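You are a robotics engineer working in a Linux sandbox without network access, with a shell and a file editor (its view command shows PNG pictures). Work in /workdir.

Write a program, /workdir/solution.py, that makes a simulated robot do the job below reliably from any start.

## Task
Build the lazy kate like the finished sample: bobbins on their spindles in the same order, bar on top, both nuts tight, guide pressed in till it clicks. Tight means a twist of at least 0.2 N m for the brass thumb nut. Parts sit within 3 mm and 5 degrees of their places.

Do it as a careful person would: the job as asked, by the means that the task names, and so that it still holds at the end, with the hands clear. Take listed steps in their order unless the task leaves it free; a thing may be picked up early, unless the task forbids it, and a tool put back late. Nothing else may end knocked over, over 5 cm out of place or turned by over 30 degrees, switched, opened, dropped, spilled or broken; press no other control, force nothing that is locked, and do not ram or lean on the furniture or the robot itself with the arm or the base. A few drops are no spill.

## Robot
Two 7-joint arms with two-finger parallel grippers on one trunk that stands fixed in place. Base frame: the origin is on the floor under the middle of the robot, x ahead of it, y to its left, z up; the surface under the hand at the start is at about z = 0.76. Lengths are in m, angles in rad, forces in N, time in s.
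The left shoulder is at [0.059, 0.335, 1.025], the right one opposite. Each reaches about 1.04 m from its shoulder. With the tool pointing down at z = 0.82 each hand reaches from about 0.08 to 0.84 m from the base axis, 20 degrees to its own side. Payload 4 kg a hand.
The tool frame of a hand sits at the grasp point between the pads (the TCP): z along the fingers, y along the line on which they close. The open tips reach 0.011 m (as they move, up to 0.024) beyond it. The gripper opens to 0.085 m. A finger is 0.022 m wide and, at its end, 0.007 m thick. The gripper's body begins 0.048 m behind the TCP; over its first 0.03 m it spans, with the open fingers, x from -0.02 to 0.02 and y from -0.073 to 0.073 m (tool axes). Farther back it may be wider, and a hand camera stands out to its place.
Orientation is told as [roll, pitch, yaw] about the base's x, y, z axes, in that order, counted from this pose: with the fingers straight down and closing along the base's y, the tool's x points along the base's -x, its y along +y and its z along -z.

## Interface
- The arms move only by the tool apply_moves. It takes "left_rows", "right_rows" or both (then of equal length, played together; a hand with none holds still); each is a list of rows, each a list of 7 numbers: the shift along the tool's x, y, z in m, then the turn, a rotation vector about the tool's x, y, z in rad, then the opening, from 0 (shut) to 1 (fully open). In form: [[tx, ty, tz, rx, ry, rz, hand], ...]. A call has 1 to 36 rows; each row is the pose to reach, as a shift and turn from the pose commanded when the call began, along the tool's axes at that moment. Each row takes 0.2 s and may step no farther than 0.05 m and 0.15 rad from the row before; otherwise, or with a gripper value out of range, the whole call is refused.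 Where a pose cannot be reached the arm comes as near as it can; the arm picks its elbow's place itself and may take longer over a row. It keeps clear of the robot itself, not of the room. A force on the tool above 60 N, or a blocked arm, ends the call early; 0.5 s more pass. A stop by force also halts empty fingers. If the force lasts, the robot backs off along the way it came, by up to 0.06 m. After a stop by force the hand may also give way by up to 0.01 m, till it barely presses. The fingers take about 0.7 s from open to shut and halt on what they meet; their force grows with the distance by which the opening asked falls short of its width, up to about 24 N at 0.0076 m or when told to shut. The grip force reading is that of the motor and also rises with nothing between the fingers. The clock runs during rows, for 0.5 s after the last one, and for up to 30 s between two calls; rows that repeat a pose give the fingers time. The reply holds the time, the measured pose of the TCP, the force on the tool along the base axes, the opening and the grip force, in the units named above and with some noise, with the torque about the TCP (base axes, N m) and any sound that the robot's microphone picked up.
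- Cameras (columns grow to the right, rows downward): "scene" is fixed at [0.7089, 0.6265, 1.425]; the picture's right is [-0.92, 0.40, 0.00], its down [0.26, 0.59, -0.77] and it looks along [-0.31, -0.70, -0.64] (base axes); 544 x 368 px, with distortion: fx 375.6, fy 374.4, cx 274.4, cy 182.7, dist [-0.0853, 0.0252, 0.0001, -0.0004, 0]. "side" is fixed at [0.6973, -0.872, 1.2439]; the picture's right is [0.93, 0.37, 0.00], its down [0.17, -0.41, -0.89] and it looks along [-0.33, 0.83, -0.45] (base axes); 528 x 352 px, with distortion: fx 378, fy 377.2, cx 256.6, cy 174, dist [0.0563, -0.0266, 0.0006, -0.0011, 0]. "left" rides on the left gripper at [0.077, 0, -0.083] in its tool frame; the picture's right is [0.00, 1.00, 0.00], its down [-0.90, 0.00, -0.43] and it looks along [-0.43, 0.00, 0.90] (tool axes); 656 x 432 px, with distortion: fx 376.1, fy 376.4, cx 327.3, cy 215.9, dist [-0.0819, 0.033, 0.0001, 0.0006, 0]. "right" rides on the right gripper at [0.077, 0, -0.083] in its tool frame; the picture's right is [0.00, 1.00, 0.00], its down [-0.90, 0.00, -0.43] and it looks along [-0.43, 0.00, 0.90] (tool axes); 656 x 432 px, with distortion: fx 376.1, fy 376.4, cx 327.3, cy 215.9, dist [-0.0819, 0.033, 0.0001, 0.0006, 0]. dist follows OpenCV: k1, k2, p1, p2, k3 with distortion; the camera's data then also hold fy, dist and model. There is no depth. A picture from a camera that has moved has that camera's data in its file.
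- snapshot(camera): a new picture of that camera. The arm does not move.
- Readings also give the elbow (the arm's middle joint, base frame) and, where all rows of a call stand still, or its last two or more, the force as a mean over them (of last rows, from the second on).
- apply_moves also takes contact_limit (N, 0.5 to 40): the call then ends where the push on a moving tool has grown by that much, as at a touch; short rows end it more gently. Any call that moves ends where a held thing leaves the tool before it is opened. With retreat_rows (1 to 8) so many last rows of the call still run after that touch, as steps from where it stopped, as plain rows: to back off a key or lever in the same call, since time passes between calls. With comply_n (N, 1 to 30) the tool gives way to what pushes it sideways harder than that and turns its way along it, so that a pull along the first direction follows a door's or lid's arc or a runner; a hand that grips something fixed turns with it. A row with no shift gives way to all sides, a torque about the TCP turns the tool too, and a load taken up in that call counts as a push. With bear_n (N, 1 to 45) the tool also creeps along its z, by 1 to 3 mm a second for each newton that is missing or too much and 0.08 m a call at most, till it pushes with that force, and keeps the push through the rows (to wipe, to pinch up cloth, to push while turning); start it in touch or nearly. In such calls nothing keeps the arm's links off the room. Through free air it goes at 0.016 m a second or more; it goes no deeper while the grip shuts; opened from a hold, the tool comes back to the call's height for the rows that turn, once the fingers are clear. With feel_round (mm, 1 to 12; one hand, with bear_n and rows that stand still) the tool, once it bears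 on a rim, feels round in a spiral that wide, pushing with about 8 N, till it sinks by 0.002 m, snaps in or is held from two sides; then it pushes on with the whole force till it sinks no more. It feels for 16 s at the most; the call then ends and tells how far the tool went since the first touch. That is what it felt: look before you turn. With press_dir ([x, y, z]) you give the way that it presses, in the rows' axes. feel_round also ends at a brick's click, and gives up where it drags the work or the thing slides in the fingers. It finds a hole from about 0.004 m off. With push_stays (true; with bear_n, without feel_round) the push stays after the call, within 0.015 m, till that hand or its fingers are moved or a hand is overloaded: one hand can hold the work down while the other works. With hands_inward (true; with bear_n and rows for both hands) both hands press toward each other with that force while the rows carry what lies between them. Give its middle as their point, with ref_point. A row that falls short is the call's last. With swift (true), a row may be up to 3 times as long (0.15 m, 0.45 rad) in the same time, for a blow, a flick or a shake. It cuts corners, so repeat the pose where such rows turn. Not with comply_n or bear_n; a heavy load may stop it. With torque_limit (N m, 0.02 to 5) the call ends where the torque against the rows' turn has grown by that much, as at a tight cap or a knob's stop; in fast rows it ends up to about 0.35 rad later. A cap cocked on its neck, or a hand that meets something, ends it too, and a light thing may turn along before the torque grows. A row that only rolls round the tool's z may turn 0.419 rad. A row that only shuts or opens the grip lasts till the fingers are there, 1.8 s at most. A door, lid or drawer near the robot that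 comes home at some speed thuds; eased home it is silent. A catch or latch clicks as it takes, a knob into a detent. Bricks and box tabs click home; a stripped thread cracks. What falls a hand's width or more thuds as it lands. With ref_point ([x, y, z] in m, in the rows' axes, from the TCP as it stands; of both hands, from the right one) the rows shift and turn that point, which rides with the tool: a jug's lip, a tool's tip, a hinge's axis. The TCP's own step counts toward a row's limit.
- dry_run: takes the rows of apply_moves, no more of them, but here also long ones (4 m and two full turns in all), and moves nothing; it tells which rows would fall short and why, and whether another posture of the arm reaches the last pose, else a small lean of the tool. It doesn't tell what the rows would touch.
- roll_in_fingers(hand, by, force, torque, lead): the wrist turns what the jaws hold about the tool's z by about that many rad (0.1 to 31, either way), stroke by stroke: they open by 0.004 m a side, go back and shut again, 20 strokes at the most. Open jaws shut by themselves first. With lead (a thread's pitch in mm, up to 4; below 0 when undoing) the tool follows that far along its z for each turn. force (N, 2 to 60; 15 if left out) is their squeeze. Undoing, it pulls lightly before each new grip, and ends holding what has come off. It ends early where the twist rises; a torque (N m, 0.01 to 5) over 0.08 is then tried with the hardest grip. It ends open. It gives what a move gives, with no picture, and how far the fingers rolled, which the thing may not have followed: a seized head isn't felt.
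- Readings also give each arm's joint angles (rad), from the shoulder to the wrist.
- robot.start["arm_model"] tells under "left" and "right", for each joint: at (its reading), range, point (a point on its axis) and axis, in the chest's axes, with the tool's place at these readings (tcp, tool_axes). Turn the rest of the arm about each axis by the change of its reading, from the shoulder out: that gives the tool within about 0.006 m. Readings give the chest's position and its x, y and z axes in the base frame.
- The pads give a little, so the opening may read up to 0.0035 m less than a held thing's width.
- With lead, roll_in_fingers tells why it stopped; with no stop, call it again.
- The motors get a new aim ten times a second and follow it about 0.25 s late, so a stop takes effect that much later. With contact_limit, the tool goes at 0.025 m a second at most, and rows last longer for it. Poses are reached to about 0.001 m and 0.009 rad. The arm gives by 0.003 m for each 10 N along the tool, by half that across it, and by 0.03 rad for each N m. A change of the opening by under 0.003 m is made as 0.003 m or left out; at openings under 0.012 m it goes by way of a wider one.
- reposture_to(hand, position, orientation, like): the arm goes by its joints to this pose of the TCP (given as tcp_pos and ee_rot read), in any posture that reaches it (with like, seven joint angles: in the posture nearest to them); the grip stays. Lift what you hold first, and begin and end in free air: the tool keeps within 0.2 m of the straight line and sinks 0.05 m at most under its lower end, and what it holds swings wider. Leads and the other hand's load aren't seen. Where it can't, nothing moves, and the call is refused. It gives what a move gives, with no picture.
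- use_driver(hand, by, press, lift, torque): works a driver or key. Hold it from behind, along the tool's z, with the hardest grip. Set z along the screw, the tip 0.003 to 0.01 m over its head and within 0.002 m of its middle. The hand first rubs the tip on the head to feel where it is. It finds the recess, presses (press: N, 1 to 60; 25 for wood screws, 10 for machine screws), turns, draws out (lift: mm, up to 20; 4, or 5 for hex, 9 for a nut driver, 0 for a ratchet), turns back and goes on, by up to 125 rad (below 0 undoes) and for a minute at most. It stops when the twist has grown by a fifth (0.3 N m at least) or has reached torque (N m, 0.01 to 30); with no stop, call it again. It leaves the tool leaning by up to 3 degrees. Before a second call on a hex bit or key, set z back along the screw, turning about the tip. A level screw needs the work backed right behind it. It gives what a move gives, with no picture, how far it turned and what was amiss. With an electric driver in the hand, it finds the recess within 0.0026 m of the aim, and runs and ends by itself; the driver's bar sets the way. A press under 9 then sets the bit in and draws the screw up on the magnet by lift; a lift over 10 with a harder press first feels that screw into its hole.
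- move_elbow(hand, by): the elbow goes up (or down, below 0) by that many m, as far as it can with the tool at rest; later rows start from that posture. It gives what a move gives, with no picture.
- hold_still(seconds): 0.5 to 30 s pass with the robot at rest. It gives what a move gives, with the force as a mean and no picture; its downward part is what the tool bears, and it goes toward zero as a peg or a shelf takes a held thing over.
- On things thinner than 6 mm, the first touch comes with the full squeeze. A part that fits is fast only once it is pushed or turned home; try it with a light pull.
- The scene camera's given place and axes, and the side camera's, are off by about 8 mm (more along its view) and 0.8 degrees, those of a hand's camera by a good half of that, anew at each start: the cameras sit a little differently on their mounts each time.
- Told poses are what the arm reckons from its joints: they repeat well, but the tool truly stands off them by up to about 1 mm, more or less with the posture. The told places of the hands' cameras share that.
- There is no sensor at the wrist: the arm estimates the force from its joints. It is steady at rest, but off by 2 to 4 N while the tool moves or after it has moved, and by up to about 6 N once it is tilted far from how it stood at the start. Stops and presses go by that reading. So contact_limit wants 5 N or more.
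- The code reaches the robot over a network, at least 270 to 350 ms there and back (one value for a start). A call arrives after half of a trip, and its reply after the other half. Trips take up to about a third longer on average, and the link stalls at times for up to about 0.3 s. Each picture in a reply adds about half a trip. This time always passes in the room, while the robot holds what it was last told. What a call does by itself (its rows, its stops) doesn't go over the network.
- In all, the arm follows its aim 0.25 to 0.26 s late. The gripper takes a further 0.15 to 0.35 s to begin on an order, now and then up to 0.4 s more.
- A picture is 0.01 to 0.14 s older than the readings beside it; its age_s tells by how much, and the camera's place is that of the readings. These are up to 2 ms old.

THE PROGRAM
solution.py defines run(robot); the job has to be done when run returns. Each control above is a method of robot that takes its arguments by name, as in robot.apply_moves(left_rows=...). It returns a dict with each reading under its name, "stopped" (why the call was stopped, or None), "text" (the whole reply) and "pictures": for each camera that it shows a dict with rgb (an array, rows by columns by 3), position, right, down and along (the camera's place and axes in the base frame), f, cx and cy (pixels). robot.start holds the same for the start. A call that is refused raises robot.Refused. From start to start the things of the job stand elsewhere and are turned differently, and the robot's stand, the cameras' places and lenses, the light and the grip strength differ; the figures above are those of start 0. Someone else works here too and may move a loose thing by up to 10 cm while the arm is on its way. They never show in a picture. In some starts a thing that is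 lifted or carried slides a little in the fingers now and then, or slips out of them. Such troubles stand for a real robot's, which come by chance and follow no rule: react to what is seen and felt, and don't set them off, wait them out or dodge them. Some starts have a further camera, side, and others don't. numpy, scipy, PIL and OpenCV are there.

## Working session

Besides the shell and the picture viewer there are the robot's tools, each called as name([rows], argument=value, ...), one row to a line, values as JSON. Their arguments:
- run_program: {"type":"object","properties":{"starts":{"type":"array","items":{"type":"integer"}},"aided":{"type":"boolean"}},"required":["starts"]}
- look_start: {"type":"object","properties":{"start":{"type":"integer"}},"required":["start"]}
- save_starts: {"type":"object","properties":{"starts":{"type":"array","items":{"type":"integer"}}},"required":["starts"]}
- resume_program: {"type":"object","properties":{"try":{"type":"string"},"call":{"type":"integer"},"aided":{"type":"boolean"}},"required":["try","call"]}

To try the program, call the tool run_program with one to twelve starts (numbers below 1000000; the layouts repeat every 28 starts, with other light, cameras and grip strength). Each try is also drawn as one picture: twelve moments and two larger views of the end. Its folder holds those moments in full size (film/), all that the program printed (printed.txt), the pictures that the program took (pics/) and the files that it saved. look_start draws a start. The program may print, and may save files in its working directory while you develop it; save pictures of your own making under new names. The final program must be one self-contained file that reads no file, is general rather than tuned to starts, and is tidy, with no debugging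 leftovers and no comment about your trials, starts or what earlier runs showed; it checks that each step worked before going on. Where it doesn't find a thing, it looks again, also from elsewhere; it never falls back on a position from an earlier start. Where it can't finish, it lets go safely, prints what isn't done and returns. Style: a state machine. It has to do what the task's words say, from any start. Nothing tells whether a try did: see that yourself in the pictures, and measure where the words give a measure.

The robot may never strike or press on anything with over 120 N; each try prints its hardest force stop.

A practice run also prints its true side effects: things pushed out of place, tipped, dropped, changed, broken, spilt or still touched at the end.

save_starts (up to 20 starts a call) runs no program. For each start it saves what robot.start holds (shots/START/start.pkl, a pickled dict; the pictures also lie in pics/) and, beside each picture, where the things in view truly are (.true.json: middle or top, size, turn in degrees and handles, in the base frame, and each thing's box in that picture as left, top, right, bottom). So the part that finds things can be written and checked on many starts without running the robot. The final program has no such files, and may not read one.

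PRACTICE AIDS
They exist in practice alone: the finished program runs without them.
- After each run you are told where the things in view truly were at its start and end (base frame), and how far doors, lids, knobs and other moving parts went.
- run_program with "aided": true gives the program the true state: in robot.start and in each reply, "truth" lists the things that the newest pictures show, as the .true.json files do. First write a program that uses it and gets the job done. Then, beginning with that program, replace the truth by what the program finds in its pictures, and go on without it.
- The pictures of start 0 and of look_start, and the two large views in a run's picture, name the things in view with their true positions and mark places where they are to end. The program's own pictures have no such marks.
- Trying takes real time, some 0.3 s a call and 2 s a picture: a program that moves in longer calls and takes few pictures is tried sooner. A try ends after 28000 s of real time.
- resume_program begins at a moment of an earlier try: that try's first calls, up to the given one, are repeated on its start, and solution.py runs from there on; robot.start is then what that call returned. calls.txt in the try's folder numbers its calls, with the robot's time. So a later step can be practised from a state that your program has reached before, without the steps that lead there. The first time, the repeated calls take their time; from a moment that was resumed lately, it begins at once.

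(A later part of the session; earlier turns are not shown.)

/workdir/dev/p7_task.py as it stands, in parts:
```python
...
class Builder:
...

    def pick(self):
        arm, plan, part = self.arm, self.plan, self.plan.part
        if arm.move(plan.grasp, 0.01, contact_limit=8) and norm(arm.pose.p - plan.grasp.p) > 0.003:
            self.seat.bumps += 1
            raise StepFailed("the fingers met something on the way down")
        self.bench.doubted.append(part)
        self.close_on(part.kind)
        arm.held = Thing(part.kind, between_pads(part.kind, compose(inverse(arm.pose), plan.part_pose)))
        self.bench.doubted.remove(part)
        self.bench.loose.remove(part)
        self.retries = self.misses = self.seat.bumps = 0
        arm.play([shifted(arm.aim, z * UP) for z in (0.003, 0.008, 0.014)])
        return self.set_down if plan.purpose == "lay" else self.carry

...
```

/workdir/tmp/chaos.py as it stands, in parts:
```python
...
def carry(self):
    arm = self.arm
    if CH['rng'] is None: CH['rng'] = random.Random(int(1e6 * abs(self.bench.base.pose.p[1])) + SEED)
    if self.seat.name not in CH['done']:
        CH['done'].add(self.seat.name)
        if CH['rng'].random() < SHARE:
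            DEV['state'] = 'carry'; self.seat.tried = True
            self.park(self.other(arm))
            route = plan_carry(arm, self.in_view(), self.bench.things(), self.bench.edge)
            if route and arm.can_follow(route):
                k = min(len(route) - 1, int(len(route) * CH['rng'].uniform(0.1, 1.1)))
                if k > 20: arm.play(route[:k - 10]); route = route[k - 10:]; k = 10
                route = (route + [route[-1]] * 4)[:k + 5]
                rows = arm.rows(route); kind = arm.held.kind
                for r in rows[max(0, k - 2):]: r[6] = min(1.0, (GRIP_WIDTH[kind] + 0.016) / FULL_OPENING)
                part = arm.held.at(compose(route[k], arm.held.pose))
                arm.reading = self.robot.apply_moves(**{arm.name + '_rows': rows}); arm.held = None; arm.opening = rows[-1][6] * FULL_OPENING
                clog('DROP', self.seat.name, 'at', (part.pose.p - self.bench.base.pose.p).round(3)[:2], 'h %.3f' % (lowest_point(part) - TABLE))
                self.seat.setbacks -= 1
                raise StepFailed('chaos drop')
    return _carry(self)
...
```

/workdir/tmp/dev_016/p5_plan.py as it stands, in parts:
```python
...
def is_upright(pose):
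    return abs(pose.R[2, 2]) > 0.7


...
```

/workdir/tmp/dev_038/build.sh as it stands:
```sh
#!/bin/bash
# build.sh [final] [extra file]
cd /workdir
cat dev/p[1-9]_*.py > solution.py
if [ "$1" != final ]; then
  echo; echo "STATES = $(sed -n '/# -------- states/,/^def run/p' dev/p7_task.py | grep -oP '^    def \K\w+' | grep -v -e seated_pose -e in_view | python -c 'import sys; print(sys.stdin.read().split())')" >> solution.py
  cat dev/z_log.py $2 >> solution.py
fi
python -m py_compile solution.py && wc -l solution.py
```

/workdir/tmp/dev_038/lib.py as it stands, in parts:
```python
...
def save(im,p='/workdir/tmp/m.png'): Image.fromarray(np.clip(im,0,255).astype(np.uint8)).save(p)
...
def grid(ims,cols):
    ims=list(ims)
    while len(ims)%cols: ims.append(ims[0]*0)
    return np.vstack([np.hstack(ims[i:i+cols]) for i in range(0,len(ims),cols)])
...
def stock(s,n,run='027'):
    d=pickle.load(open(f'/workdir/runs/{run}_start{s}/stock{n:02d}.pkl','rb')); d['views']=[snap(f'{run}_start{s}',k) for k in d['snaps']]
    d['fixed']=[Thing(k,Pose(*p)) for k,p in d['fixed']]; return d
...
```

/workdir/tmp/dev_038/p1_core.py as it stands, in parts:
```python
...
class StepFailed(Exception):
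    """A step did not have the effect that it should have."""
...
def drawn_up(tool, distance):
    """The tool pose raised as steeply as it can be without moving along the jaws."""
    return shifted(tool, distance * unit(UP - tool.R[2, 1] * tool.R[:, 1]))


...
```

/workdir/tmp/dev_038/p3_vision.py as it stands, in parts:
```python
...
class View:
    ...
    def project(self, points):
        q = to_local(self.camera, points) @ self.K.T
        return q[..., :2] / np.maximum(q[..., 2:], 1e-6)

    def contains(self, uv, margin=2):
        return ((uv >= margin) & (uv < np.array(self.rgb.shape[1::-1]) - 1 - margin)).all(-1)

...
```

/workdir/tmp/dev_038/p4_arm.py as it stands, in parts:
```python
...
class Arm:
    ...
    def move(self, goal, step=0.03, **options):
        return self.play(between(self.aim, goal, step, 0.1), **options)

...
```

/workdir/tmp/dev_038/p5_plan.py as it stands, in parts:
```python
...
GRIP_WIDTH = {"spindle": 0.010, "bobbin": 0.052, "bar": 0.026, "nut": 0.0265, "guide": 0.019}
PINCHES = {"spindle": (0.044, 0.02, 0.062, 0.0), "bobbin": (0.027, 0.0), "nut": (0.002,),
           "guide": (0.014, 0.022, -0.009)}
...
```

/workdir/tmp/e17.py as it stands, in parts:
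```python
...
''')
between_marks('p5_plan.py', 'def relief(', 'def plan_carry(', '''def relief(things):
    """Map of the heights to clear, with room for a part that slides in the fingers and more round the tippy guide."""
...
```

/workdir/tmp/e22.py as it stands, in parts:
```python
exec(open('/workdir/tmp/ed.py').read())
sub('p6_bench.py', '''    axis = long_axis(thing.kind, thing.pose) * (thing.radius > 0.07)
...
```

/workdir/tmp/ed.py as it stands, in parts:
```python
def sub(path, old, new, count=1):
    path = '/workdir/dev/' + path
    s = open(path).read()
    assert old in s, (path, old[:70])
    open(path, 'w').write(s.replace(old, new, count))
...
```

```bash
cd /workdir; cat > tmp/e23.py <<'E'
exec(open('/workdir/tmp/ed.py').read())
sub('p7_task.py', '''            raise StepFailed("the fingers met something on the way down")
''', '''            raise StepFailed("the fingers met something on the way down")
        if part.kind == "spindle" and not is_upright(part.pose):
            arm.move(drawn_up(arm.aim, -0.006), 0.001, contact_limit=5)
            arm.move(drawn_up(arm.aim, 0.001))
''')
sub('p7_task.py', '''    def pick(self):
''', '''    def pick(self):
        """Takes the part; for a spindle that lies, the fingertips first feel their way down to what it lies on."""
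''')
sub('p5_plan.py', '(0.044, 0.02, 0.062, 0.0)', '(0.044, 0.02, 0.058, 0.0)')
E
python tmp/e23.py; awk 'length>120' dev/p*.py
sed -i "s/if CH\['rng'\].random() < SHARE:/if CH['rng'].random() < SHARE[self.seat.kind]:/; s/^SEED, SHARE, SKIP_NUTS = .*/SEED, SHARE, SKIP_NUTS = 3, dict(spindle=0.5, bobbin=0.2, bar=0.5, nut=0.35, guide=0.5), True/" tmp/chaos.py
dev/build.sh dev tmp/chaos.py
```

```text
2146 solution.py
```

run_program(starts=[421,424,427,430,433,436,439,442], aided=true)

```text
start 421: the program ran to its end; ended at 1697 s after 846 calls; force stops 0; side effects: none; picture: runs/039_start421/film.png
truly, at the start (base frame, m): wooden spindle middle [0.615, 0.447, 0.84], turned -88.0 degrees; red bobbin middle [0.645, 0.579, 0.809], turned 11.0 degrees; wooden spindle middle [0.617, 0.397, 0.84], turned -88.0 degrees; yellow bobbin middle [0.533, 0.577, 0.809], turned 98.0 degrees; wooden spindle middle [0.619, 0.347, 0.84], turned -88.0 degrees; blue bobbin middle [0.521, 0.25, 0.809], turned 17.0 degrees; top bar middle [0.594, -0.205, 0.767], turned -90.0 degrees; brass thumb nut middle [0.527, 0.161, 0.768], turned 136.0 degrees; brass thumb nut middle [0.523, 0.067, 0.768], turned -166.0 degrees; white thread guide middle [0.651, 0.427, 0.788], turned 151.0 degrees; spindle stand middle [0.618, 0.372, 0.776], turned -88.0 degrees; lazy kate base middle [0.664, 0.09, 0.842], turned -90.0 degrees; finished sample kate middle [0.683, -0.215, 0.854], turned -90.0 degrees
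truly, at the end (base frame, m): wooden spindle middle [0.685, 0.158, 0.843], turned -50.0 degrees; red bobbin middle [0.684, 0.158, 0.838], turned 43.0 degrees; wooden spindle middle [0.685, 0.09, 0.843], turned -153.0 degrees; yellow bobbin middle [0.686, 0.089, 0.838], turned 10.0 degrees; wooden spindle middle [0.685, 0.022, 0.843], turned -85.0 degrees; blue bobbin middle [0.685, 0.022, 0.838], turned 8.0 degrees; top bar middle [0.685, 0.091, 0.904], turned -90.0 degrees; brass thumb nut middle [0.685, 0.205, 0.925], turned 7.0 degrees; brass thumb nut middle [0.685, -0.025, 0.925], turned -164.0 degrees; white thread guide middle [0.627, 0.089, 0.817], turned -56.0 degrees; spindle stand middle [0.618, 0.372, 0.776], turned -88.0 degrees
truly, parts that move: ball winder crank turns from 0 (shut) to 360 (open) degrees: 0 at the start, 0 to 0 on the way, 0 at the end; ball winder chuck turns from 0 (shut) to 360 (open) degrees: 0 at the start, 0 to 0 on the way, 0 at the end; ball winder guide arm turns from 0 (shut) to 75 (open) degrees: 0 at the start, 0 to 0 on the way, 0 at the end
right spindle: chaos drop
top bar: chaos drop
right nut: chaos drop
left nut: chaos drop
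thread guide: chaos drop
thread guide: the part is not where it was
The lazy kate is built
..........

start 424: the program ran to its end; ended at 1325 s after 661 calls; force stops 0; side effects: none; picture: runs/039_start424/film.png
truly, at the start (base frame, m): wooden spindle middle [0.639, 0.293, 0.84], turned -95.0 degrees; red bobbin middle [0.466, 0.095, 0.809], turned -68.0 degrees; wooden spindle middle [0.635, 0.243, 0.84], turned -95.0 degrees; yellow bobbin middle [0.443, 0.304, 0.809], turned -64.0 degrees; wooden spindle middle [0.631, 0.193, 0.84], turned -95.0 degrees; blue bobbin middle [0.523, 0.224, 0.809], turned -86.0 degrees; top bar middle [0.486, -0.373, 0.767], turned 74.0 degrees; brass thumb nut middle [0.509, -0.114, 0.768], turned -127.0 degrees; brass thumb nut middle [0.516, -0.205, 0.768], turned -56.0 degrees; white thread guide middle [0.663, 0.213, 0.804], turned 89.0 degrees; spindle stand middle [0.633, 0.218, 0.776], turned -95.0 degrees; lazy kate base middle [0.614, -0.06, 0.842], turned -90.0 degrees; finished sample kate middle [0.634, -0.365, 0.854], turned -90.0 degrees
truly, at the end (base frame, m): wooden spindle middle [0.635, -0.128, 0.843], turned -78.0 degrees; red bobbin middle [0.636, 0.009, 0.838], turned -51.0 degrees; wooden spindle middle [0.635, 0.008, 0.843], turned -66.0 degrees; yellow bobbin middle [0.636, -0.061, 0.838], turned -62.0 degrees; wooden spindle middle [0.635, -0.06, 0.843], turned -48.0 degrees; blue bobbin middle [0.635, -0.127, 0.838], turned -87.0 degrees; top bar middle [0.635, -0.059, 0.904], turned 90.0 degrees; brass thumb nut middle [0.635, -0.175, 0.925], turned -127.0 degrees; brass thumb nut middle [0.635, 0.055, 0.925], turned -59.0 degrees; white thread guide middle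 [0.577, -0.06, 0.801], turned 129.0 degrees; finished sample kate middle [0.634, -0.365, 0.854], turned -90.0 degrees; ball winder crank middle [0.76, -0.47, 0.823], turned to 0.0 degrees (shut 0.0, open 360.0); spindle stand middle [0.632, 0.219, 0.776], turned -95.0 degrees
truly, parts that move: ball winder crank turns from 0 (shut) to 360 (open) degrees: 0 at the start, 0 to 0 on the way, 0 at the end; ball winder chuck turns from 0 (shut) to 360 (open) degrees: 0 at the start, 0 to 0 on the way, 0 at the end; ball winder guide arm turns from 0 (shut) to 75 (open) degrees: 0 at the start, 0 to 0 on the way, 0 at the end
right spindle: chaos drop
middle spindle: chaos drop
thread guide: the part is not where it was
thread guide: there is no clear way for the left hand
The lazy kate is built
..........

start 427: the program ran to its end; ended at 3003 s after 1346 calls; force stops 0; side effects: none; picture: runs/039_start427/film.png
truly, at the start (base frame, m): wooden spindle middle [0.749, 0.276, 0.84], turned -95.0 degrees; red bobbin middle [0.57, 0.072, 0.809], turned 88.0 degrees; wooden spindle middle [0.745, 0.226, 0.84], turned -95.0 degrees; yellow bobbin middle [0.627, 0.371, 0.809], turned -19.0 degrees; wooden spindle middle [0.74, 0.176, 0.84], turned -95.0 degrees; blue bobbin middle [0.584, 0.208, 0.809], turned -158.0 degrees; top bar middle [0.557, -0.29, 0.767], turned -93.0 degrees; brass thumb nut middle [0.619, -0.026, 0.768], turned -22.0 degrees; brass thumb nut middle [0.621, -0.347, 0.768], turned 20.0 degrees; white thread guide middle [0.66, 0.131, 0.788], turned 24.0 degrees; lazy kate base middle [0.713, -0.06, 0.842], turned -90.0 degrees; spindle stand middle [0.743, 0.201, 0.776], turned -95.0 degrees; finished sample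 kate middle [0.733, -0.365, 0.854], turned -90.0 degrees
truly, at the end (base frame, m): wooden spindle middle [0.916, -0.115, 0.765], turned -171.0 degrees; red bobbin middle [0.735, 0.007, 0.838], turned 130.0 degrees; wooden spindle middle [0.735, -0.061, 0.843], turned -90.0 degrees; yellow bobbin middle [0.736, -0.061, 0.838], turned 28.0 degrees; wooden spindle middle [0.735, 0.008, 0.843], turned -60.0 degrees; blue bobbin middle [0.584, 0.208, 0.809], turned -158.0 degrees; top bar middle [0.735, -0.061, 0.904], turned -90.0 degrees; brass thumb nut middle [0.735, -0.175, 0.925], turned -18.0 degrees; brass thumb nut middle [0.58, -0.313, 0.774], turned 16.0 degrees; white thread guide middle [0.691, -0.066, 0.809], turned 60.0 degrees; finished sample kate middle [0.733, -0.365, 0.854], turned -90.0 degrees
truly, parts that move: ball winder crank turns from 0 (shut) to 360 (open) degrees: 0 at the start, 0 to 0 on the way, 0 at the end; ball winder chuck turns from 0 (shut) to 360 (open) degrees: 0 at the start, 0 to 0 on the way, 0 at the end; ball winder guide arm turns from 0 (shut) to 75 (open) degrees: 0 at the start, 0 to 0 on the way, 0 at the end
right spindle: chaos drop
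left bobbin: chaos drop
right nut: chaos drop
left nut: the part was not found
left nut: the part was not found
left nut: the part was not found
left nut: the part was not found
left nut: the part was not found
thread guide: chaos drop
thread guide: the fingers met something on the way down
thread guide: the part cannot be reached
thread guide: the part cannot be reached
thread guide: the part cannot be reached
thread guide: the part was not found
thread guide: the part cannot be reached
The lazy kate is built
..........

start 430: the program ran to its end; ended at 2580 s after 1167 calls; force stops 0; side effects: none; picture: runs/039_start430/film.png
truly, at the start (base frame, m): wooden spindle middle [0.666, 0.359, 0.84], turned -67.0 degrees; red bobbin middle [0.554, 0.181, 0.809], turned -176.0 degrees; wooden spindle middle [0.686, 0.313, 0.84], turned -67.0 degrees; yellow bobbin middle [0.63, 0.445, 0.809], turned -10.0 degrees; wooden spindle middle [0.706, 0.267, 0.84], turned -67.0 degrees; blue bobbin middle [0.565, 0.298, 0.809], turned 3.0 degrees; top bar middle [0.501, -0.174, 0.767], turned -86.0 degrees; brass thumb nut middle [0.575, -0.142, 0.768], turned -41.0 degrees; brass thumb nut middle [0.578, -0.305, 0.768], turned 153.0 degrees; white thread guide middle [0.493, 0.432, 0.788], turned -51.0 degrees; spindle stand middle [0.696, 0.29, 0.776], turned -67.0 degrees; finished sample kate middle [0.683, -0.265, 0.854], turned -90.0 degrees; lazy kate base middle [0.664, 0.04, 0.842], turned -90.0 degrees
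truly, at the end (base frame, m): wooden spindle middle [0.882, -0.012, 0.765], turned -164.0 degrees; red bobbin middle [0.685, 0.107, 0.838], turned -170.0 degrees; wooden spindle middle [0.685, 0.04, 0.843], turned -41.0 degrees; yellow bobbin middle [0.686, 0.04, 0.838], turned -7.0 degrees; wooden spindle middle [0.685, 0.108, 0.843], turned -10.0 degrees; blue bobbin middle [0.551, 0.166, 0.809], turned -75.0 degrees; top bar middle [0.684, 0.04, 0.904], turned -90.0 degrees; brass thumb nut middle [0.17, 0.008, 0.054], turned -123.0 degrees; brass thumb nut middle [0.685, -0.075, 0.925], turned 152.0 degrees; white thread guide middle [0.627, 0.04, 0.801], turned -142.0 degrees; finished sample kate middle [0.683, -0.265, 0.854], turned -90.0 degrees; spindle stand middle [0.696, 0.29, 0.776], turned -67.0 degrees
truly, parts that move: ball winder crank turns from 0 (shut) to 360 (open) degrees: 0 at the start, 0 to 0 on the way, 0 at the end; ball winder chuck turns from 0 (shut) to 360 (open) degrees: 0 at the start, 0 to 0 on the way, 0 at the end; ball winder guide arm turns from 0 (shut) to 75 (open) degrees: 0 at the start, 0 to 0 on the way, 0 at the end
right spindle: chaos drop
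right spindle: the fingers met something on the way down
middle spindle: chaos drop
left spindle: chaos drop
right nut: chaos drop
left nut: the part was not found
left nut: the part was not found
left nut: the part was not found
left nut: the part was not found
left nut: the part was not found
left nut: the part was not found
The lazy kate is built
..........

start 433: the program ran to its end; ended at 2580 s after 1126 calls; force stops 0; side effects: none; picture: runs/039_start433/film.png
truly, at the start (base frame, m): wooden spindle middle [0.657, 0.375, 0.84], turned -82.0 degrees; red bobbin middle [0.582, 0.427, 0.809], turned -92.0 degrees; wooden spindle middle [0.664, 0.325, 0.84], turned -82.0 degrees; yellow bobbin middle [0.532, 0.198, 0.809], turned 88.0 degrees; wooden spindle middle [0.671, 0.276, 0.84], turned -82.0 degrees; blue bobbin middle [0.684, 0.473, 0.809], turned 28.0 degrees; top bar middle [0.52, -0.283, 0.767], turned 84.0 degrees; brass thumb nut middle [0.529, -0.064, 0.768], turned 13.0 degrees; brass thumb nut middle [0.581, -0.143, 0.768], turned 94.0 degrees; white thread guide middle [0.478, 0.297, 0.788], turned 150.0 degrees; finished sample kate middle [0.683, -0.265, 0.854], turned -90.0 degrees; lazy kate base middle [0.664, 0.04, 0.842], turned -90.0 degrees; spindle stand middle [0.668, 0.3, 0.776], turned -82.0 degrees; ball winder crank middle [0.81, -0.37, 0.823], turned to 0.0 degrees (shut 0.0, open 360.0)
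truly, at the end (base frame, m): wooden spindle middle [0.685, -0.028, 0.843], turned 56.0 degrees; red bobbin middle [0.684, 0.107, 0.838], turned -100.0 degrees; wooden spindle middle [0.685, 0.039, 0.843], turned -77.0 degrees; yellow bobbin middle [0.684, 0.039, 0.838], turned 45.0 degrees; wooden spindle middle [0.685, 0.108, 0.843], turned 85.0 degrees; blue bobbin middle [0.684, -0.028, 0.838], turned -59.0 degrees; top bar middle [0.687, 0.039, 0.918], turned 89.0 degrees; brass thumb nut middle [0.685, -0.075, 0.925], turned 12.0 degrees; brass thumb nut middle [0.592, 0.162, 0.773], turned 152.0 degrees; white thread guide middle [0.627, 0.04, 0.801], turned 167.0 degrees; spindle stand middle [0.667, 0.299, 0.776], turned -82.0 degrees; finished sample kate middle [0.683, -0.265, 0.854], turned -90.0 degrees
truly, parts that move: ball winder crank turns from 0 (shut) to 360 (open) degrees: 0 at the start, 0 to 0 on the way, 0 at the end; ball winder chuck turns from 0 (shut) to 360 (open) degrees: 0 at the start, 0 to 0 on the way, 0 at the end; ball winder guide arm turns from 0 (shut) to 75 (open) degrees: 0 at the start, 0 to 0 on the way, 0 at the end
right spindle: chaos drop
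left spindle: chaos drop
middle bobbin: the part is not where it was
left bobbin: chaos drop
left nut: chaos drop
left nut: the base is not where it was
left nut: the base is not where it was
left nut: the base is not where it was
left nut: the base is not where it was
thread guide: the base is not where it was
thread guide: the base is not where it was
thread guide: the base is not where it was
The lazy kate is built
..........

start 436: the program ran to its end; ended at 1438 s after 650 calls; force stops 0; side effects: none; picture: runs/039_start436/film.png
truly, at the start (base frame, m): wooden spindle middle [0.715, 0.351, 0.84], turned -90.0 degrees; red bobbin middle [0.581, 0.094, 0.809], turned 112.0 degrees; wooden spindle middle [0.715, 0.301, 0.84], turned -90.0 degrees; yellow bobbin middle [0.594, 0.328, 0.809], turned 88.0 degrees; wooden spindle middle [0.715, 0.251, 0.84], turned -90.0 degrees; blue bobbin middle [0.576, 0.257, 0.809], turned -3.0 degrees; top bar middle [0.529, -0.268, 0.767], turned 92.0 degrees; brass thumb nut middle [0.614, -0.076, 0.768], turned 129.0 degrees; brass thumb nut middle [0.589, -0.292, 0.768], turned 53.0 degrees; white thread guide middle [0.589, 0.407, 0.788], turned -66.0 degrees; lazy kate base middle [0.713, -0.01, 0.842], turned -90.0 degrees
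truly, at the end (base frame, m): wooden spindle middle [0.735, -0.078, 0.843], turned -39.0 degrees; red bobbin middle [0.734, 0.058, 0.838], turned 123.0 degrees; wooden spindle middle [0.735, -0.01, 0.843], turned -79.0 degrees; yellow bobbin middle [0.735, -0.011, 0.838], turned -104.0 degrees; wooden spindle middle [0.735, 0.058, 0.843], turned -94.0 degrees; blue bobbin middle [0.736, -0.078, 0.838], turned -7.0 degrees; top bar middle [0.735, -0.011, 0.904], turned 90.0 degrees; brass thumb nut middle [0.735, 0.105, 0.925], turned 135.0 degrees; brass thumb nut middle [0.735, -0.125, 0.925], turned 58.0 degrees; white thread guide middle [0.677, -0.01, 0.801], turned -22.0 degrees; finished sample kate middle [0.733, -0.315, 0.854], turned -90.0 degrees
truly, parts that move: ball winder crank turns from 0 (shut) to 360 (open) degrees: 0 at the start, 0 to 0 on the way, 0 at the end; ball winder chuck turns from 0 (shut) to 360 (open) degrees: 0 at the start, 0 to 0 on the way, 0 at the end; ball winder guide arm turns from 0 (shut) to 75 (open) degrees: 0 at the start, 0 to 0 on the way, 0 at the end
right spindle: chaos drop
left spindle: chaos drop
middle bobbin: chaos drop
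thread guide: chaos drop
The lazy kate is built
..........

start 439: the program ran to its end; ended at 1474 s after 697 calls; force stops 0; side effects: none; picture: runs/039_start439/film.png
truly, at the start (base frame, m): wooden spindle middle [0.644, 0.291, 0.84], turned -90.0 degrees; red bobbin middle [0.562, 0.125, 0.809], turned 115.0 degrees; wooden spindle middle [0.644, 0.241, 0.84], turned -90.0 degrees; yellow bobbin middle [0.552, 0.318, 0.809], turned -79.0 degrees; wooden spindle middle [0.644, 0.191, 0.84], turned -90.0 degrees; blue bobbin middle [0.544, 0.22, 0.809], turned 99.0 degrees; top bar middle [0.498, -0.318, 0.767], turned -91.0 degrees; brass thumb nut middle [0.505, -0.081, 0.768], turned 2.0 degrees; brass thumb nut middle [0.472, -0.026, 0.768], turned 93.0 degrees; white thread guide middle [0.444, 0.192, 0.788], turned 37.0 degrees; lazy kate base middle [0.613, -0.06, 0.842], turned -90.0 degrees; finished sample kate middle [0.633, -0.365, 0.854], turned -90.0 degrees
truly, at the end (base frame, m): wooden spindle middle [0.635, -0.128, 0.843], turned 146.0 degrees; red bobbin middle [0.635, 0.008, 0.838], turned 145.0 degrees; wooden spindle middle [0.635, -0.06, 0.843], turned -83.0 degrees; yellow bobbin middle [0.635, -0.059, 0.838], turned -132.0 degrees; wooden spindle middle [0.635, 0.008, 0.843], turned -60.0 degrees; blue bobbin middle [0.635, -0.128, 0.838], turned -20.0 degrees; top bar middle [0.635, -0.06, 0.904], turned -90.0 degrees; brass thumb nut middle [0.635, 0.055, 0.925], turned 5.0 degrees; brass thumb nut middle [0.635, -0.175, 0.925], turned 93.0 degrees; white thread guide middle [0.577, -0.06, 0.801], turned 7.0 degrees; finished sample kate middle [0.633, -0.365, 0.854], turned -90.0 degrees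; ball winder crank middle [0.76, -0.47, 0.823], turned to 0.0 degrees (shut 0.0, open 360.0); spindle stand middle [0.644, 0.216, 0.776], turned -90.0 degrees
truly, parts that move: ball winder crank turns from 0 (shut) to 360 (open) degrees: 0 at the start, 0 to 0 on the way, 0 at the end; ball winder chuck turns from 0 (shut) to 360 (open) degrees: 0 at the start, 0 to 0 on the way, 0 at the end; ball winder guide arm turns from 0 (shut) to 75 (open) degrees: 0 at the start, 0 to 0 on the way, 0 at the end
right spindle: chaos drop
right bobbin: the part is not where it was
top bar: chaos drop
right nut: chaos drop
thread guide: chaos drop
The lazy kate is built
..........

start 442: the program ran to its end; ended at 2169 s after 993 calls; force stops 0; side effects: none; picture: runs/039_start442/film.png
truly, at the start (base frame, m): wooden spindle middle [0.687, 0.362, 0.84], turned -93.0 degrees; red bobbin middle [0.595, 0.461, 0.809], turned 104.0 degrees; wooden spindle middle [0.685, 0.312, 0.84], turned -93.0 degrees; yellow bobbin middle [0.531, 0.254, 0.809], turned 99.0 degrees; wooden spindle middle [0.683, 0.262, 0.84], turned -93.0 degrees; blue bobbin middle [0.512, 0.104, 0.809], turned -72.0 degrees; top bar middle [0.533, -0.262, 0.767], turned -102.0 degrees; brass thumb nut middle [0.51, 0.017, 0.768], turned -153.0 degrees; brass thumb nut middle [0.564, -0.088, 0.768], turned -15.0 degrees; white thread guide middle [0.628, 0.271, 0.788], turned 63.0 degrees; spindle stand middle [0.684, 0.287, 0.776], turned -93.0 degrees; lazy kate base middle [0.664, -0.01, 0.842], turned -90.0 degrees
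truly, at the end (base frame, m): wooden spindle middle [0.685, 0.058, 0.843], turned -60.0 degrees; red bobbin middle [0.685, 0.058, 0.838], turned 123.0 degrees; wooden spindle middle [0.841, -0.047, 0.765], turned 1.0 degrees; yellow bobbin middle [0.531, 0.254, 0.809], turned 99.0 degrees; wooden spindle middle [0.685, -0.078, 0.843], turned 162.0 degrees; blue bobbin middle [0.685, -0.078, 0.838], turned -149.0 degrees; top bar middle [0.685, -0.01, 0.904], turned -90.0 degrees; brass thumb nut middle [0.685, 0.105, 0.925], turned -141.0 degrees; brass thumb nut middle [0.685, -0.125, 0.925], turned -4.0 degrees; white thread guide middle [0.627, -0.01, 0.801], turned 67.0 degrees; finished sample kate middle [0.684, -0.315, 0.854], turned -90.0 degrees; spindle stand middle [0.683, 0.287, 0.776], turned -93.0 degrees
truly, parts that move: ball winder crank turns from 0 (shut) to 360 (open) degrees: 0 at the start, 0 to 0 on the way, 0 at the end; ball winder chuck turns from 0 (shut) to 360 (open) degrees: 0 at the start, 0 to 0 on the way, 0 at the end
middle spindle: chaos drop
left bobbin: chaos drop
top bar: chaos drop
top bar: the part is not where it was
right nut: chaos drop
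thread guide: chaos drop
The lazy kate is built
..........
```

```bash
cd /workdir; for d in runs/039_*; do echo "== $d"; cut -c1-120 $d/chaos.txt | grep -v found | awk '!s[$2 $3 $4 $5 $6 $7]++' | head -16; done
```

```text
== runs/039_start421
[79] DROP right spindle at [-0.059  0.2  ] h 0.056
[371] DROP top bar at [ 0. -0.] h 0.187
[464] DROP right nut at [-0.091 -0.011] h 0.070
[551] DROP left nut at [-0.062  0.064] h 0.110
[638] DROP thread guide at [-0.069  0.226] h 0.056
[682]   FALSE guide [-0.067  0.146 -0.003]
[682]   MISS 6 white thread guide [-0.068  0.155] z0.021 tilt 119 share 0.00
[733]   FALSE guide [-0.07   0.169 -0.019]
[733]   MISS 7 white thread guide [-0.068  0.155] z0.021 tilt 119 share 0.00
[805] GIVEN UP thread guide the part is not where it was
[844]   MISS 8 white thread guide [-0.058 -0.001] z0.057 tilt 180 share 0.00
== runs/039_start424
[81] DROP right spindle at [-0.    -0.068] h 0.074
[141] DROP middle spindle at [-0.028  0.068] h 0.123
== runs/039_start427
[80] DROP right spindle at [-0.003 -0.055] h 0.109
[396] GIVEN UP right spindle chaos drop
[434]   MISS 8 wooden spindle [ 0.18  -0.054] z0.005 tilt 90 share 0.00
[544] DROP left bobbin at [-0.116  0.114] h 0.054
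[586]   MISS 9 wooden spindle [ 0.181 -0.054] z0.005 tilt 90 share 0.00
[661] DROP right nut at [-0.066 -0.162] h 0.055
[704]   MISS 10 blue bobbin [-0.151  0.269] z0.049 tilt 0 share 0.00
[704]   MISS 10 wooden spindle [ 0.181 -0.054] z0.005 tilt 90 share 0.00
[793]   MISS 11 brass thumb nut [-0.155 -0.252] z0.014 tilt 90 share 0.00
[793]   MISS 11 blue bobbin [-0.151  0.269] z0.049 tilt 0 share 0.00
[793]   MISS 11 wooden spindle [ 0.181 -0.054] z0.005 tilt 90 share 0.00
[837]   MISS 12 brass thumb nut [-0.155 -0.252] z0.014 tilt 90 share 0.00
[837]   MISS 12 blue bobbin [-0.151  0.269] z0.049 tilt 0 share 0.00
[837]   MISS 12 wooden spindle [ 0.181 -0.054] z0.005 tilt 90 share 0.00
[879]   MISS 13 brass thumb nut [-0.155 -0.252] z0.014 tilt 90 share 0.00
[879]   MISS 13 blue bobbin [-0.151  0.269] z0.049 tilt 0 share 0.00
== runs/039_start430
[81] DROP right spindle at [-0.008 -0.045] h 0.056
[125]   FALSE spindle [ 0.192 -0.071 -0.022]
[125]   MISS 2 wooden spindle [ 0.189 -0.057] z0.005 tilt 90 share 0.00
[233]   FALSE spindle [ 0.19  -0.07  -0.017]
[233]   MISS 4 wooden spindle [ 0.191 -0.057] z0.005 tilt 90 share 0.00
[286]   FALSE spindle [ 0.201 -0.071 -0.025]
[286]   MISS 5 wooden spindle [ 0.195 -0.057] z0.005 tilt 90 share 0.00
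[339]   FALSE spindle [ 0.195 -0.053 -0.016]
[339]   MISS 6 wooden spindle [ 0.199 -0.056] z0.005 tilt 90 share 0.00
[393]   FALSE spindle [ 0.197 -0.054 -0.019]
[393]   MISS 7 wooden spindle [ 0.199 -0.055] z0.005 tilt 90 share 0.00
[406] GIVEN UP right spindle the fingers met something on the way down
[448]   MISS 8 wooden spindle [ 0.199 -0.056] z0.005 tilt 90 share 0.00
[463] DROP middle spindle at [-0.053  0.145] h 0.056
[507]   MISS 9 wooden spindle [ 0.199 -0.055] z0.005 tilt 90 share 0.00
[568] DROP left spindle at [-0.     0.068] h 0.075
== runs/039_start433
[78] DROP right spindle at [-0.009 -0.03 ] h 0.056
[234] DROP left spindle at [-0.     0.068] h 0.074
[438] DROP left bobbin at [-0.096  0.259] h 0.014
[594] DROP left nut at [-0.     0.115] h 0.189
[745]   MISS 8 top bar [ 0.002 -0.002] z0.158 tilt 7 share 0.00
[890]   MISS 9 top bar [ 0.002 -0.002] z0.158 tilt 7 share 0.00
[928] GIVEN UP left nut the base is not where it was
[968]   MISS 10 brass thumb nut [-0.144  0.15 ] z0.014 tilt 90 share 0.00
[968]   MISS 10 top bar [ 0.002 -0.001] z0.158 tilt 7 share 0.00
[1091]   MISS 11 brass thumb nut [-0.093  0.122] z0.013 tilt 90 share 0.00
[1091]   MISS 11 top bar [ 0.002 -0.001] z0.158 tilt 7 share 0.00
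== runs/039_start436
[79] DROP right spindle at [-0.069  0.238] h 0.056
[206] DROP left spindle at [0.    0.068] h 0.075
[336] DROP middle bobbin at [-0.  0.] h 0.182
[562] DROP thread guide at [-0.09   0.226] h 0.014
== runs/039_start439
[79] DROP right spindle at [-0.048  0.267] h 0.122
[408] DROP top bar at [-0.074 -0.088] h 0.141
[497] DROP right nut at [-0.043 -0.088] h 0.175
[622] DROP thread guide at [-0.095  0.039] h 0.054
== runs/039_start442
[114] DROP middle spindle at [-0.  0.] h 0.074
[445] GIVEN UP middle spindle chaos drop
[486]   MISS 8 wooden spindle [ 0.156 -0.037] z0.005 tilt 90 share 0.00
[564] DROP left bobbin at [-0.016  0.123] h 0.188
[609]   MISS 9 yellow bobbin [-0.154  0.264] z0.049 tilt 0 share 0.00
[609]   MISS 9 wooden spindle [ 0.156 -0.037] z0.005 tilt 90 share 0.00
[652] DROP top bar at [-0.132 -0.121] h 0.040
[697]   FALSE bar [-0.139 -0.156 -0.019]
[697]   MISS 10 brass thumb nut [-0.121 -0.076] z0.008 tilt 0 share 0.00
[697]   MISS 10 top bar [-0.137 -0.153] z0.018 tilt 5 share 0.00
[697]   MISS 10 yellow bobbin [-0.154  0.264] z0.049 tilt 0 share 0.00
[697]   MISS 10 wooden spindle [ 0.156 -0.037] z0.005 tilt 90 share 0.00
[745]   MISS 11 brass thumb nut [-0.121 -0.076] z0.008 tilt 0 share 0.00
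[745]   MISS 11 yellow bobbin [-0.154  0.264] z0.049 tilt 0 share 0.00
[745]   MISS 11 wooden spindle [ 0.156 -0.037] z0.005 tilt 90 share 0.00
[791] DROP right nut at [-0.098 -0.031] h 0.054
```

```bash
cd /workdir; for s in 427 430 442; do echo == $s; grep -m1 -A70 'DROP .* spindle' runs/039_start$s/log.txt | grep -e plan -e FAILED -e CHAOS -e dry -e 'call' | sed -e 's/the force on the tool changed//; s/  */ /g; s/ M \[[^]]*\]//' | cut -c1-170 | head -26; done
```

```text
== 427
[80 175s] CHAOS DROP right spindle at [-0.003 -0.055] h 0.109
[125 243s] CHAOS found 2 wooden spindle [ 0.186 -0.055] z0.005 tilt 90
[128 279s] plan right spindle right DRAG spindle to [ 0.8639 -0.0871 0.7924] from [ 0.9245 -0.1192 0.764 ] tilt 0.85 az 0.00 roll 0.00 -> 0.85 0.00
[134 299s] call right {'bear_n': 6} p [0.9062, -0.0957, 0.7938] F [-2.1, -1.0, 5.8] w 0.0 
[135 305s] call right {'bear_n': 6} p [0.8653, -0.0849, 0.7841] F [3.6, -1.5, 6.5] w 0.0 
[174 358s] CHAOS found 3 wooden spindle [ 0.186 -0.055] z0.005 tilt 90
[177 393s] plan right spindle right DRAG spindle to [ 0.8621 -0.0907 0.7939] from [ 0.9217 -0.1179 0.7658] tilt 0.85 az 0.00 roll 0.00 -> 0.85 0.00
[184 413s] call right {'bear_n': 6} p [0.9061, -0.1003, 0.7938] F [-1.0, -3.7, 5.9] w 0.0 
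[185 420s] call right {'bear_n': 6} p [0.8638, -0.0887, 0.7845] F [2.4, -2.9, 6.4] w 0.0 
[225 475s] CHAOS found 4 wooden spindle [ 0.185 -0.055] z0.005 tilt 90
[228 511s] plan right spindle right DRAG spindle to [ 0.8651 -0.1022 0.7923] from [ 0.9219 -0.1174 0.7644] tilt 0.85 az -0.26 roll 0.00 -> 0.85 -0.26
[237 533s] call right {'bear_n': 6} p [0.9074, -0.1122, 0.7942] F [0.0, -1.6, 6.0] w 0.0 
[238 540s] call right {'bear_n': 6} p [0.8659, -0.1011, 0.7846] F [3.0, -0.4, 6.1] w 0.0 
[277 593s] CHAOS found 5 wooden spindle [ 0.183 -0.055] z0.005 tilt 90
[281 632s] plan right spindle right DRAG spindle to [ 0.8597 -0.0851 0.7934] from [ 0.9203 -0.1172 0.7649] tilt 0.85 az 0.00 roll 0.00 -> 0.85 0.00
[289 654s] call right {'bear_n': 6} p [0.9039, -0.095, 0.7942] F [-1.6, -1.8, 5.9] w 0.0 
[290 661s] call right {'bear_n': 6} p [0.863, -0.0841, 0.7846] F [3.0, -1.5, 6.9] w 0.0 
[330 716s] CHAOS found 6 wooden spindle [ 0.182 -0.055] z0.005 tilt 90
[333 751s] plan right spindle right DRAG spindle to [ 0.8613 -0.1023 0.7944] from [ 0.9181 -0.1175 0.7665] tilt 0.85 az -0.26 roll 0.00 -> 0.85 -0.26
[342 774s] call right {'bear_n': 6} p [0.9054, -0.11, 0.7942] F [-1.6, -0.7, 5.5] w 0.0 
[343 780s] call right {'bear_n': 6} p [0.8644, -0.0994, 0.7846] F [3.0, -1.9, 6.2] w 0.0 
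[382 833s] CHAOS found 7 wooden spindle [ 0.182 -0.054] z0.005 tilt 90
[385 869s] plan right spindle right DRAG spindle to [ 0.8621 -0.1024 0.7931] from [ 0.9188 -0.1176 0.7652] tilt 0.85 az -0.26 roll 0.00 -> 0.85 -0.26
[394 892s] call right {'bear_n': 6} p [0.9055, -0.1113, 0.7943] F [0.9, -2.6, 6.0] w 0.0 
[395 898s] call right {'bear_n': 6} p [0.8646, -0.1006, 0.7849] F [2.9, -1.9, 5.9] w 0.0 
[396 900s] CHAOS GIVEN UP right spindle chaos drop
== 430
[81 175s] CHAOS DROP right spindle at [-0.008 -0.045] h 0.056
[125 239s] CHAOS FALSE spindle [ 0.192 -0.071 -0.022]
[125 239s] CHAOS MISS 2 wooden spindle [ 0.189 -0.057] z0.005 tilt 90 share 0.00
[128 275s] plan right spindle left DRAG spindle to [ 0.8216 -0.0182 0.795 ] from [ 0.8762 -0.03 0.767 ] tilt 0.85 az -0.52 roll 0.00 -> 0.85 -0.52
[134 296s] call left {'bear_n': 6} p [0.868, -0.0292, 0.7933] F [2.0, 0.5, 6.1] w 0.0 
[135 303s] call left {'bear_n': 6} p [0.8254, -0.0185, 0.7838] F [5.3, -1.6, 5.1] w 0.0 
[178 371s] CHAOS found 3 wooden spindle [ 0.192 -0.056] z0.005 tilt 90
[181 406s] plan right spindle left DRAG spindle to [ 0.8216 -0.0109 0.7958] from [ 0.876 -0.0148 0.7678] tilt 0.85 az -0.26 roll 0.00 -> 0.85 -0.26
[190 429s] call left {'bear_n': 6} p [0.8662, -0.023, 0.7934] F [1.1, 2.9, 6.3] w 0.0 
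[191 436s] call left {'bear_n': 6} p [0.8243, -0.0126, 0.7839] F [3.7, 0.0, 6.0] w 0.0 
[233 496s] CHAOS FALSE spindle [ 0.19 -0.07 -0.017]
[233 496s] CHAOS MISS 4 wooden spindle [ 0.191 -0.057] z0.005 tilt 90 share 0.00
[236 531s] plan right spindle left DRAG spindle to [ 0.8254 -0.0401 0.8006] from [ 0.8751 -0.029 0.7716] tilt 0.85 az -0.52 roll 0.00 -> 0.85 -0.52
[243 553s] call left {'bear_n': 6} p [0.8683, -0.0518, 0.784] F [-0.8, 1.4, 5.5] w 0.0 
[244 560s] call left {'bear_n': 6} p [0.8288, -0.0406, 0.7839] F [4.5, 0.5, 4.9] w 0.0 
[286 622s] CHAOS FALSE spindle [ 0.201 -0.071 -0.025]
[286 622s] CHAOS MISS 5 wooden spindle [ 0.195 -0.057] z0.005 tilt 90 share 0.00
[289 656s] plan right spindle left DRAG spindle to [ 0.8299 -0.0128 0.7922] from [ 0.8856 -0.0306 0.7644] tilt 0.85 az -0.52 roll 0.00 -> 0.85 -0.52
[296 678s] call left {'bear_n': 6} p [0.8737, -0.0257, 0.7934] F [1.0, -0.1, 6.2] w 0.0 
[297 685s] call left {'bear_n': 6} p [0.8321, -0.0148, 0.7839] F [4.9, -0.3, 5.5] w 0.0 
[339 753s] CHAOS FALSE spindle [ 0.195 -0.053 -0.016]
[339 753s] CHAOS MISS 6 wooden spindle [ 0.199 -0.056] z0.005 tilt 90 share 0.00
[342 788s] plan right spindle left from [ 0.88 -0.012 0.7727] tilt -0.88 az 1.63 roll 0.20 -> 0.65 -0.68
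[348 804s] call left {'contact_limit': 8} p [0.8546, 0.0354, 0.8432] F [1.5, 0.3, 3.1] w 0.03 stopped in row 5 (: 
[348 804s] !! FAILED pick StepFailed('the fingers met something on the way down')
[393 874s] CHAOS FALSE spindle [ 0.197 -0.054 -0.019]
== 442
[114 246s] CHAOS DROP middle spindle at [-0. 0.] h 0.074
[158 309s] CHAOS found 2 wooden spindle [ 0.172 -0.038] z0.005 tilt 90
[161 344s] plan middle spindle left DRAG spindle to [ 0.8015 -0.0126 0.7928] from [ 0.8588 -0.048 0.7643] tilt 0.85 az -0.26 roll 0.00 -> 0.85 -0.26
[170 369s] call left {'bear_n': 6} p [0.8451, -0.0232, 0.7941] F [-2.0, 0.3, 5.8] w 0.0 
[171 376s] call left {'bear_n': 6} p [0.8021, -0.0119, 0.7844] F [1.0, -0.7, 4.5] w 0.0 
[212 431s] CHAOS found 3 wooden spindle [ 0.171 -0.038] z0.005 tilt 90
[216 471s] plan middle spindle left DRAG spindle to [ 0.7988 -0.0123 0.7948] from [ 0.8561 -0.0474 0.7663] tilt 0.85 az -0.26 roll 0.00 -> 0.85 -0.26
[225 494s] call left {'bear_n': 6} p [0.8439, -0.0227, 0.7939] F [-2.2, -0.2, 5.9] w 0.0 
[226 501s] call left {'bear_n': 6} p [0.8012, -0.011, 0.7845] F [0.9, -1.6, 5.1] w 0.0 
[268 558s] CHAOS found 4 wooden spindle [ 0.169 -0.038] z0.005 tilt 90
[271 593s] plan middle spindle left DRAG spindle to [ 0.7997 -0.0246 0.7924] from [ 0.8566 -0.0474 0.7644] tilt 0.85 az -0.26 roll 0.00 -> 0.85 -0.26
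[280 617s] call left {'bear_n': 6} p [0.8433, -0.0349, 0.794] F [-1.2, 0.8, 5.5] w 0.0 
[281 624s] call left {'bear_n': 6} p [0.8011, -0.0242, 0.7842] F [4.1, -1.4, 5.5] w 0.0 
[324 687s] CHAOS found 5 wooden spindle [ 0.168 -0.038] z0.005 tilt 90
[327 722s] plan middle spindle left DRAG spindle to [ 0.7965 -0.0118 0.7937] from [ 0.8538 -0.047 0.7652] tilt 0.85 az -0.26 roll 0.00 -> 0.85 -0.26
[334 744s] call left {'bear_n': 6} p [0.8411, -0.0222, 0.7941] F [-1.5, 0.0, 6.2] w 0.0 
[335 750s] call left {'bear_n': 6} p [0.8002, -0.011, 0.7841] F [2.3, -0.5, 7.3] w 0.0 
[377 809s] CHAOS found 6 wooden spindle [ 0.166 -0.038] z0.005 tilt 90
[380 844s] plan middle spindle left DRAG spindle to [ 0.7951 -0.0124 0.7935] from [ 0.8523 -0.0478 0.7651] tilt 0.85 az -0.26 roll 0.00 -> 0.85 -0.26
[388 868s] call left {'bear_n': 6} p [0.8388, -0.0229, 0.7937] F [-1.5, 1.6, 5.8] w 0.0 
[389 875s] call left {'bear_n': 6} p [0.7978, -0.0127, 0.7842] F [1.6, -1.1, 6.4] w 0.0 
[431 934s] CHAOS found 7 wooden spindle [ 0.164 -0.038] z0.005 tilt 90
[434 969s] plan middle spindle left DRAG spindle to [ 0.7994 -0.013 0.7953] from [ 0.8505 -0.0467 0.765 ] tilt 0.60 az -0.26 roll 0.00 -> 0.60 -0.26
[443 993s] call left {'bear_n': 6} p [0.843, -0.024, 0.7959] F [0.0, 0.3, 6.2] w 0.0 
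[444 1000s] call left {'bear_n': 6} p [0.8019, -0.0124, 0.7861] F [2.1, -1.2, 6.3] w 0.0 
[445 1002s] CHAOS GIVEN UP middle spindle chaos drop
```

```bash
cd /workdir; for d in runs/0{13,14,15,16,17,18,19,2?,3?}_start*; do [ -f $d/log.txt ] && grep -H -B1 'slipped out' $d/log.txt | grep -v '^--' | sed -e 's/runs.//; s/.log.txt.//; s/  */ /g; s/ F \[.*\] w/ w/' | cut -c1-170; done 2>/dev/null | awk '/FAILED/{print $1,$5,$7, " <- ", prev} {prev=$0; sub(/^[^ ]+ [^ ]+ /,"",prev)}' | cut -c1-170 | tail -60
```

```text
020_start0[419 pick nut  <-  call left {} p [0.509, -0.1761, 0.8351] w 0.0 stopped in row 5 (: the held thing left the tool; 
026_start171[170 carry bobbin  <-  pick bobbin [36] share 1.00 n75 moved (-0.2,-0.5,-0.3) err(-0.5,-0.4,-0.3) tilt 0/0.0
026_start173[205 carry bobbin  <-  call left {} p [0.5879, 0.241, 1.0326] w 0.0316 stopped in row 10 ): the held thing left the tool; thud 
026_start173[207 find_again bobbin  <-  call left {} p [0.4393, 0.4501, 1.1001] w 0.0 thud 
026_start186[297 carry bar  <-  call left {} p [0.4969, -0.2618, 0.9591] w 0.0 stopped in row 5 (: the held thing left the tool; thud 
026_start195[288 carry nut  <-  call right {} p [0.6058, -0.1219, 0.9903] w 0.0 stopped in row 6 (): the held thing left the tool; 
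026_start195[344 carry nut  <-  call right {} p [0.5621, -0.0635, 0.9521] w 0.0 stopped in row 4 (): the held thing left the tool; thud 
027_start196[914 pick bar  <-  call right {} p [0.5419, -0.2133, 0.8033] w 0.0 stopped in row 3 (): the held thing left the tool; 
027_start221[387 carry spindle  <-  call right {} p [0.571, 0.0767, 0.8654] w 0.0 stopped in row 13 d): the held thing left the tool 
028_start282[465 carry nut  <-  call left {} p [0.6601, -0.0769, 0.8023] w 0.0 stopped in row 1 (: the held thing left the tool; 
028_start285[465 carry nut  <-  call left {} p [0.5807, 0.0438, 0.831] w 0.0 stopped in row 6 (: the held thing left the tool; 
028_start287[340 carry bobbin  <-  call right {} p [0.6728, 0.0029, 0.918] w 0.0317 stopped in row 16 d): the held thing left the tool 
028_start287[458 pick nut  <-  call right {} p [0.6179, -0.3463, 0.8038] w 0.0 stopped in row 3 (): the held thing left the tool; 
035_start319[134 carry spindle  <-  call left {} p [0.6659, -0.0015, 0.9269] w 0.0 stopped in row 32 ): the held thing left the tool; 
035_start326[830 pick bar  <-  call left {} p [0.5119, 0.0351, 0.8022] w 0.0 stopped in row 3 (: the held thing left the tool; 
036_start351[112 carry spindle  <-  call left {} p [0.66, 0.1436, 0.9335] w 0.0 stopped in row 17 ): the held thing left the tool; 
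037_start360[454 carry nut  <-  call left {} p [0.6674, 0.0927, 0.8908] w 0.0 stopped in row 13 ): the held thing left the tool; 
037_start362[80 carry spindle  <-  call left {} p [0.7336, -0.027, 0.9586] w 0.0 stopped in row 4 (: the held thing left the tool; 
037_start362[169 carry spindle  <-  call left {} p [0.7152, 0.0866, 0.9387] w 0.0 stopped in row 21 ): the held thing left the tool; 
037_start362[228 carry spindle  <-  call left {} p [0.8725, 0.0967, 0.8657] w 0.0 stopped in row 6 (: the held thing left the tool; thud 
037_start368[319 carry nut  <-  call right {} p [0.5651, -0.1426, 0.8997] w 0.0 stopped in row 13 d): the held thing left the tool 
038_start412[137 carry spindle  <-  call left {} p [0.6138, 0.1347, 0.9401] w 0.0 stopped in row 17 ): the held thing left the tool; 
038_start412[311 carry spindle  <-  call left {} p [0.6576, 0.0249, 0.9765] w 0.0 stopped in row 34 ): the held thing left the tool; thud 
```

```bash
cd /workdir; cat > tmp/k2.py <<'E'
exec(open('/workdir/dev/lib.py').read())
ims=[]
for s in (427,430,442):
    d=stock(s,2,'039'); t=next(t for k,t in d['truth'] if k=='spindle' and t['tilt']>45); c=np.array(t['centre'])
    vs=[v for v in d['views'] if v.contains(v.project(c),10)]
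    vs=sorted(vs,key=lambda v:-v.project(c)[1])[:2]; ims+=[v.rgb for v in vs]
save(grid(ims,2))
E
python tmp/k2.py
```

```text
(no output)
```

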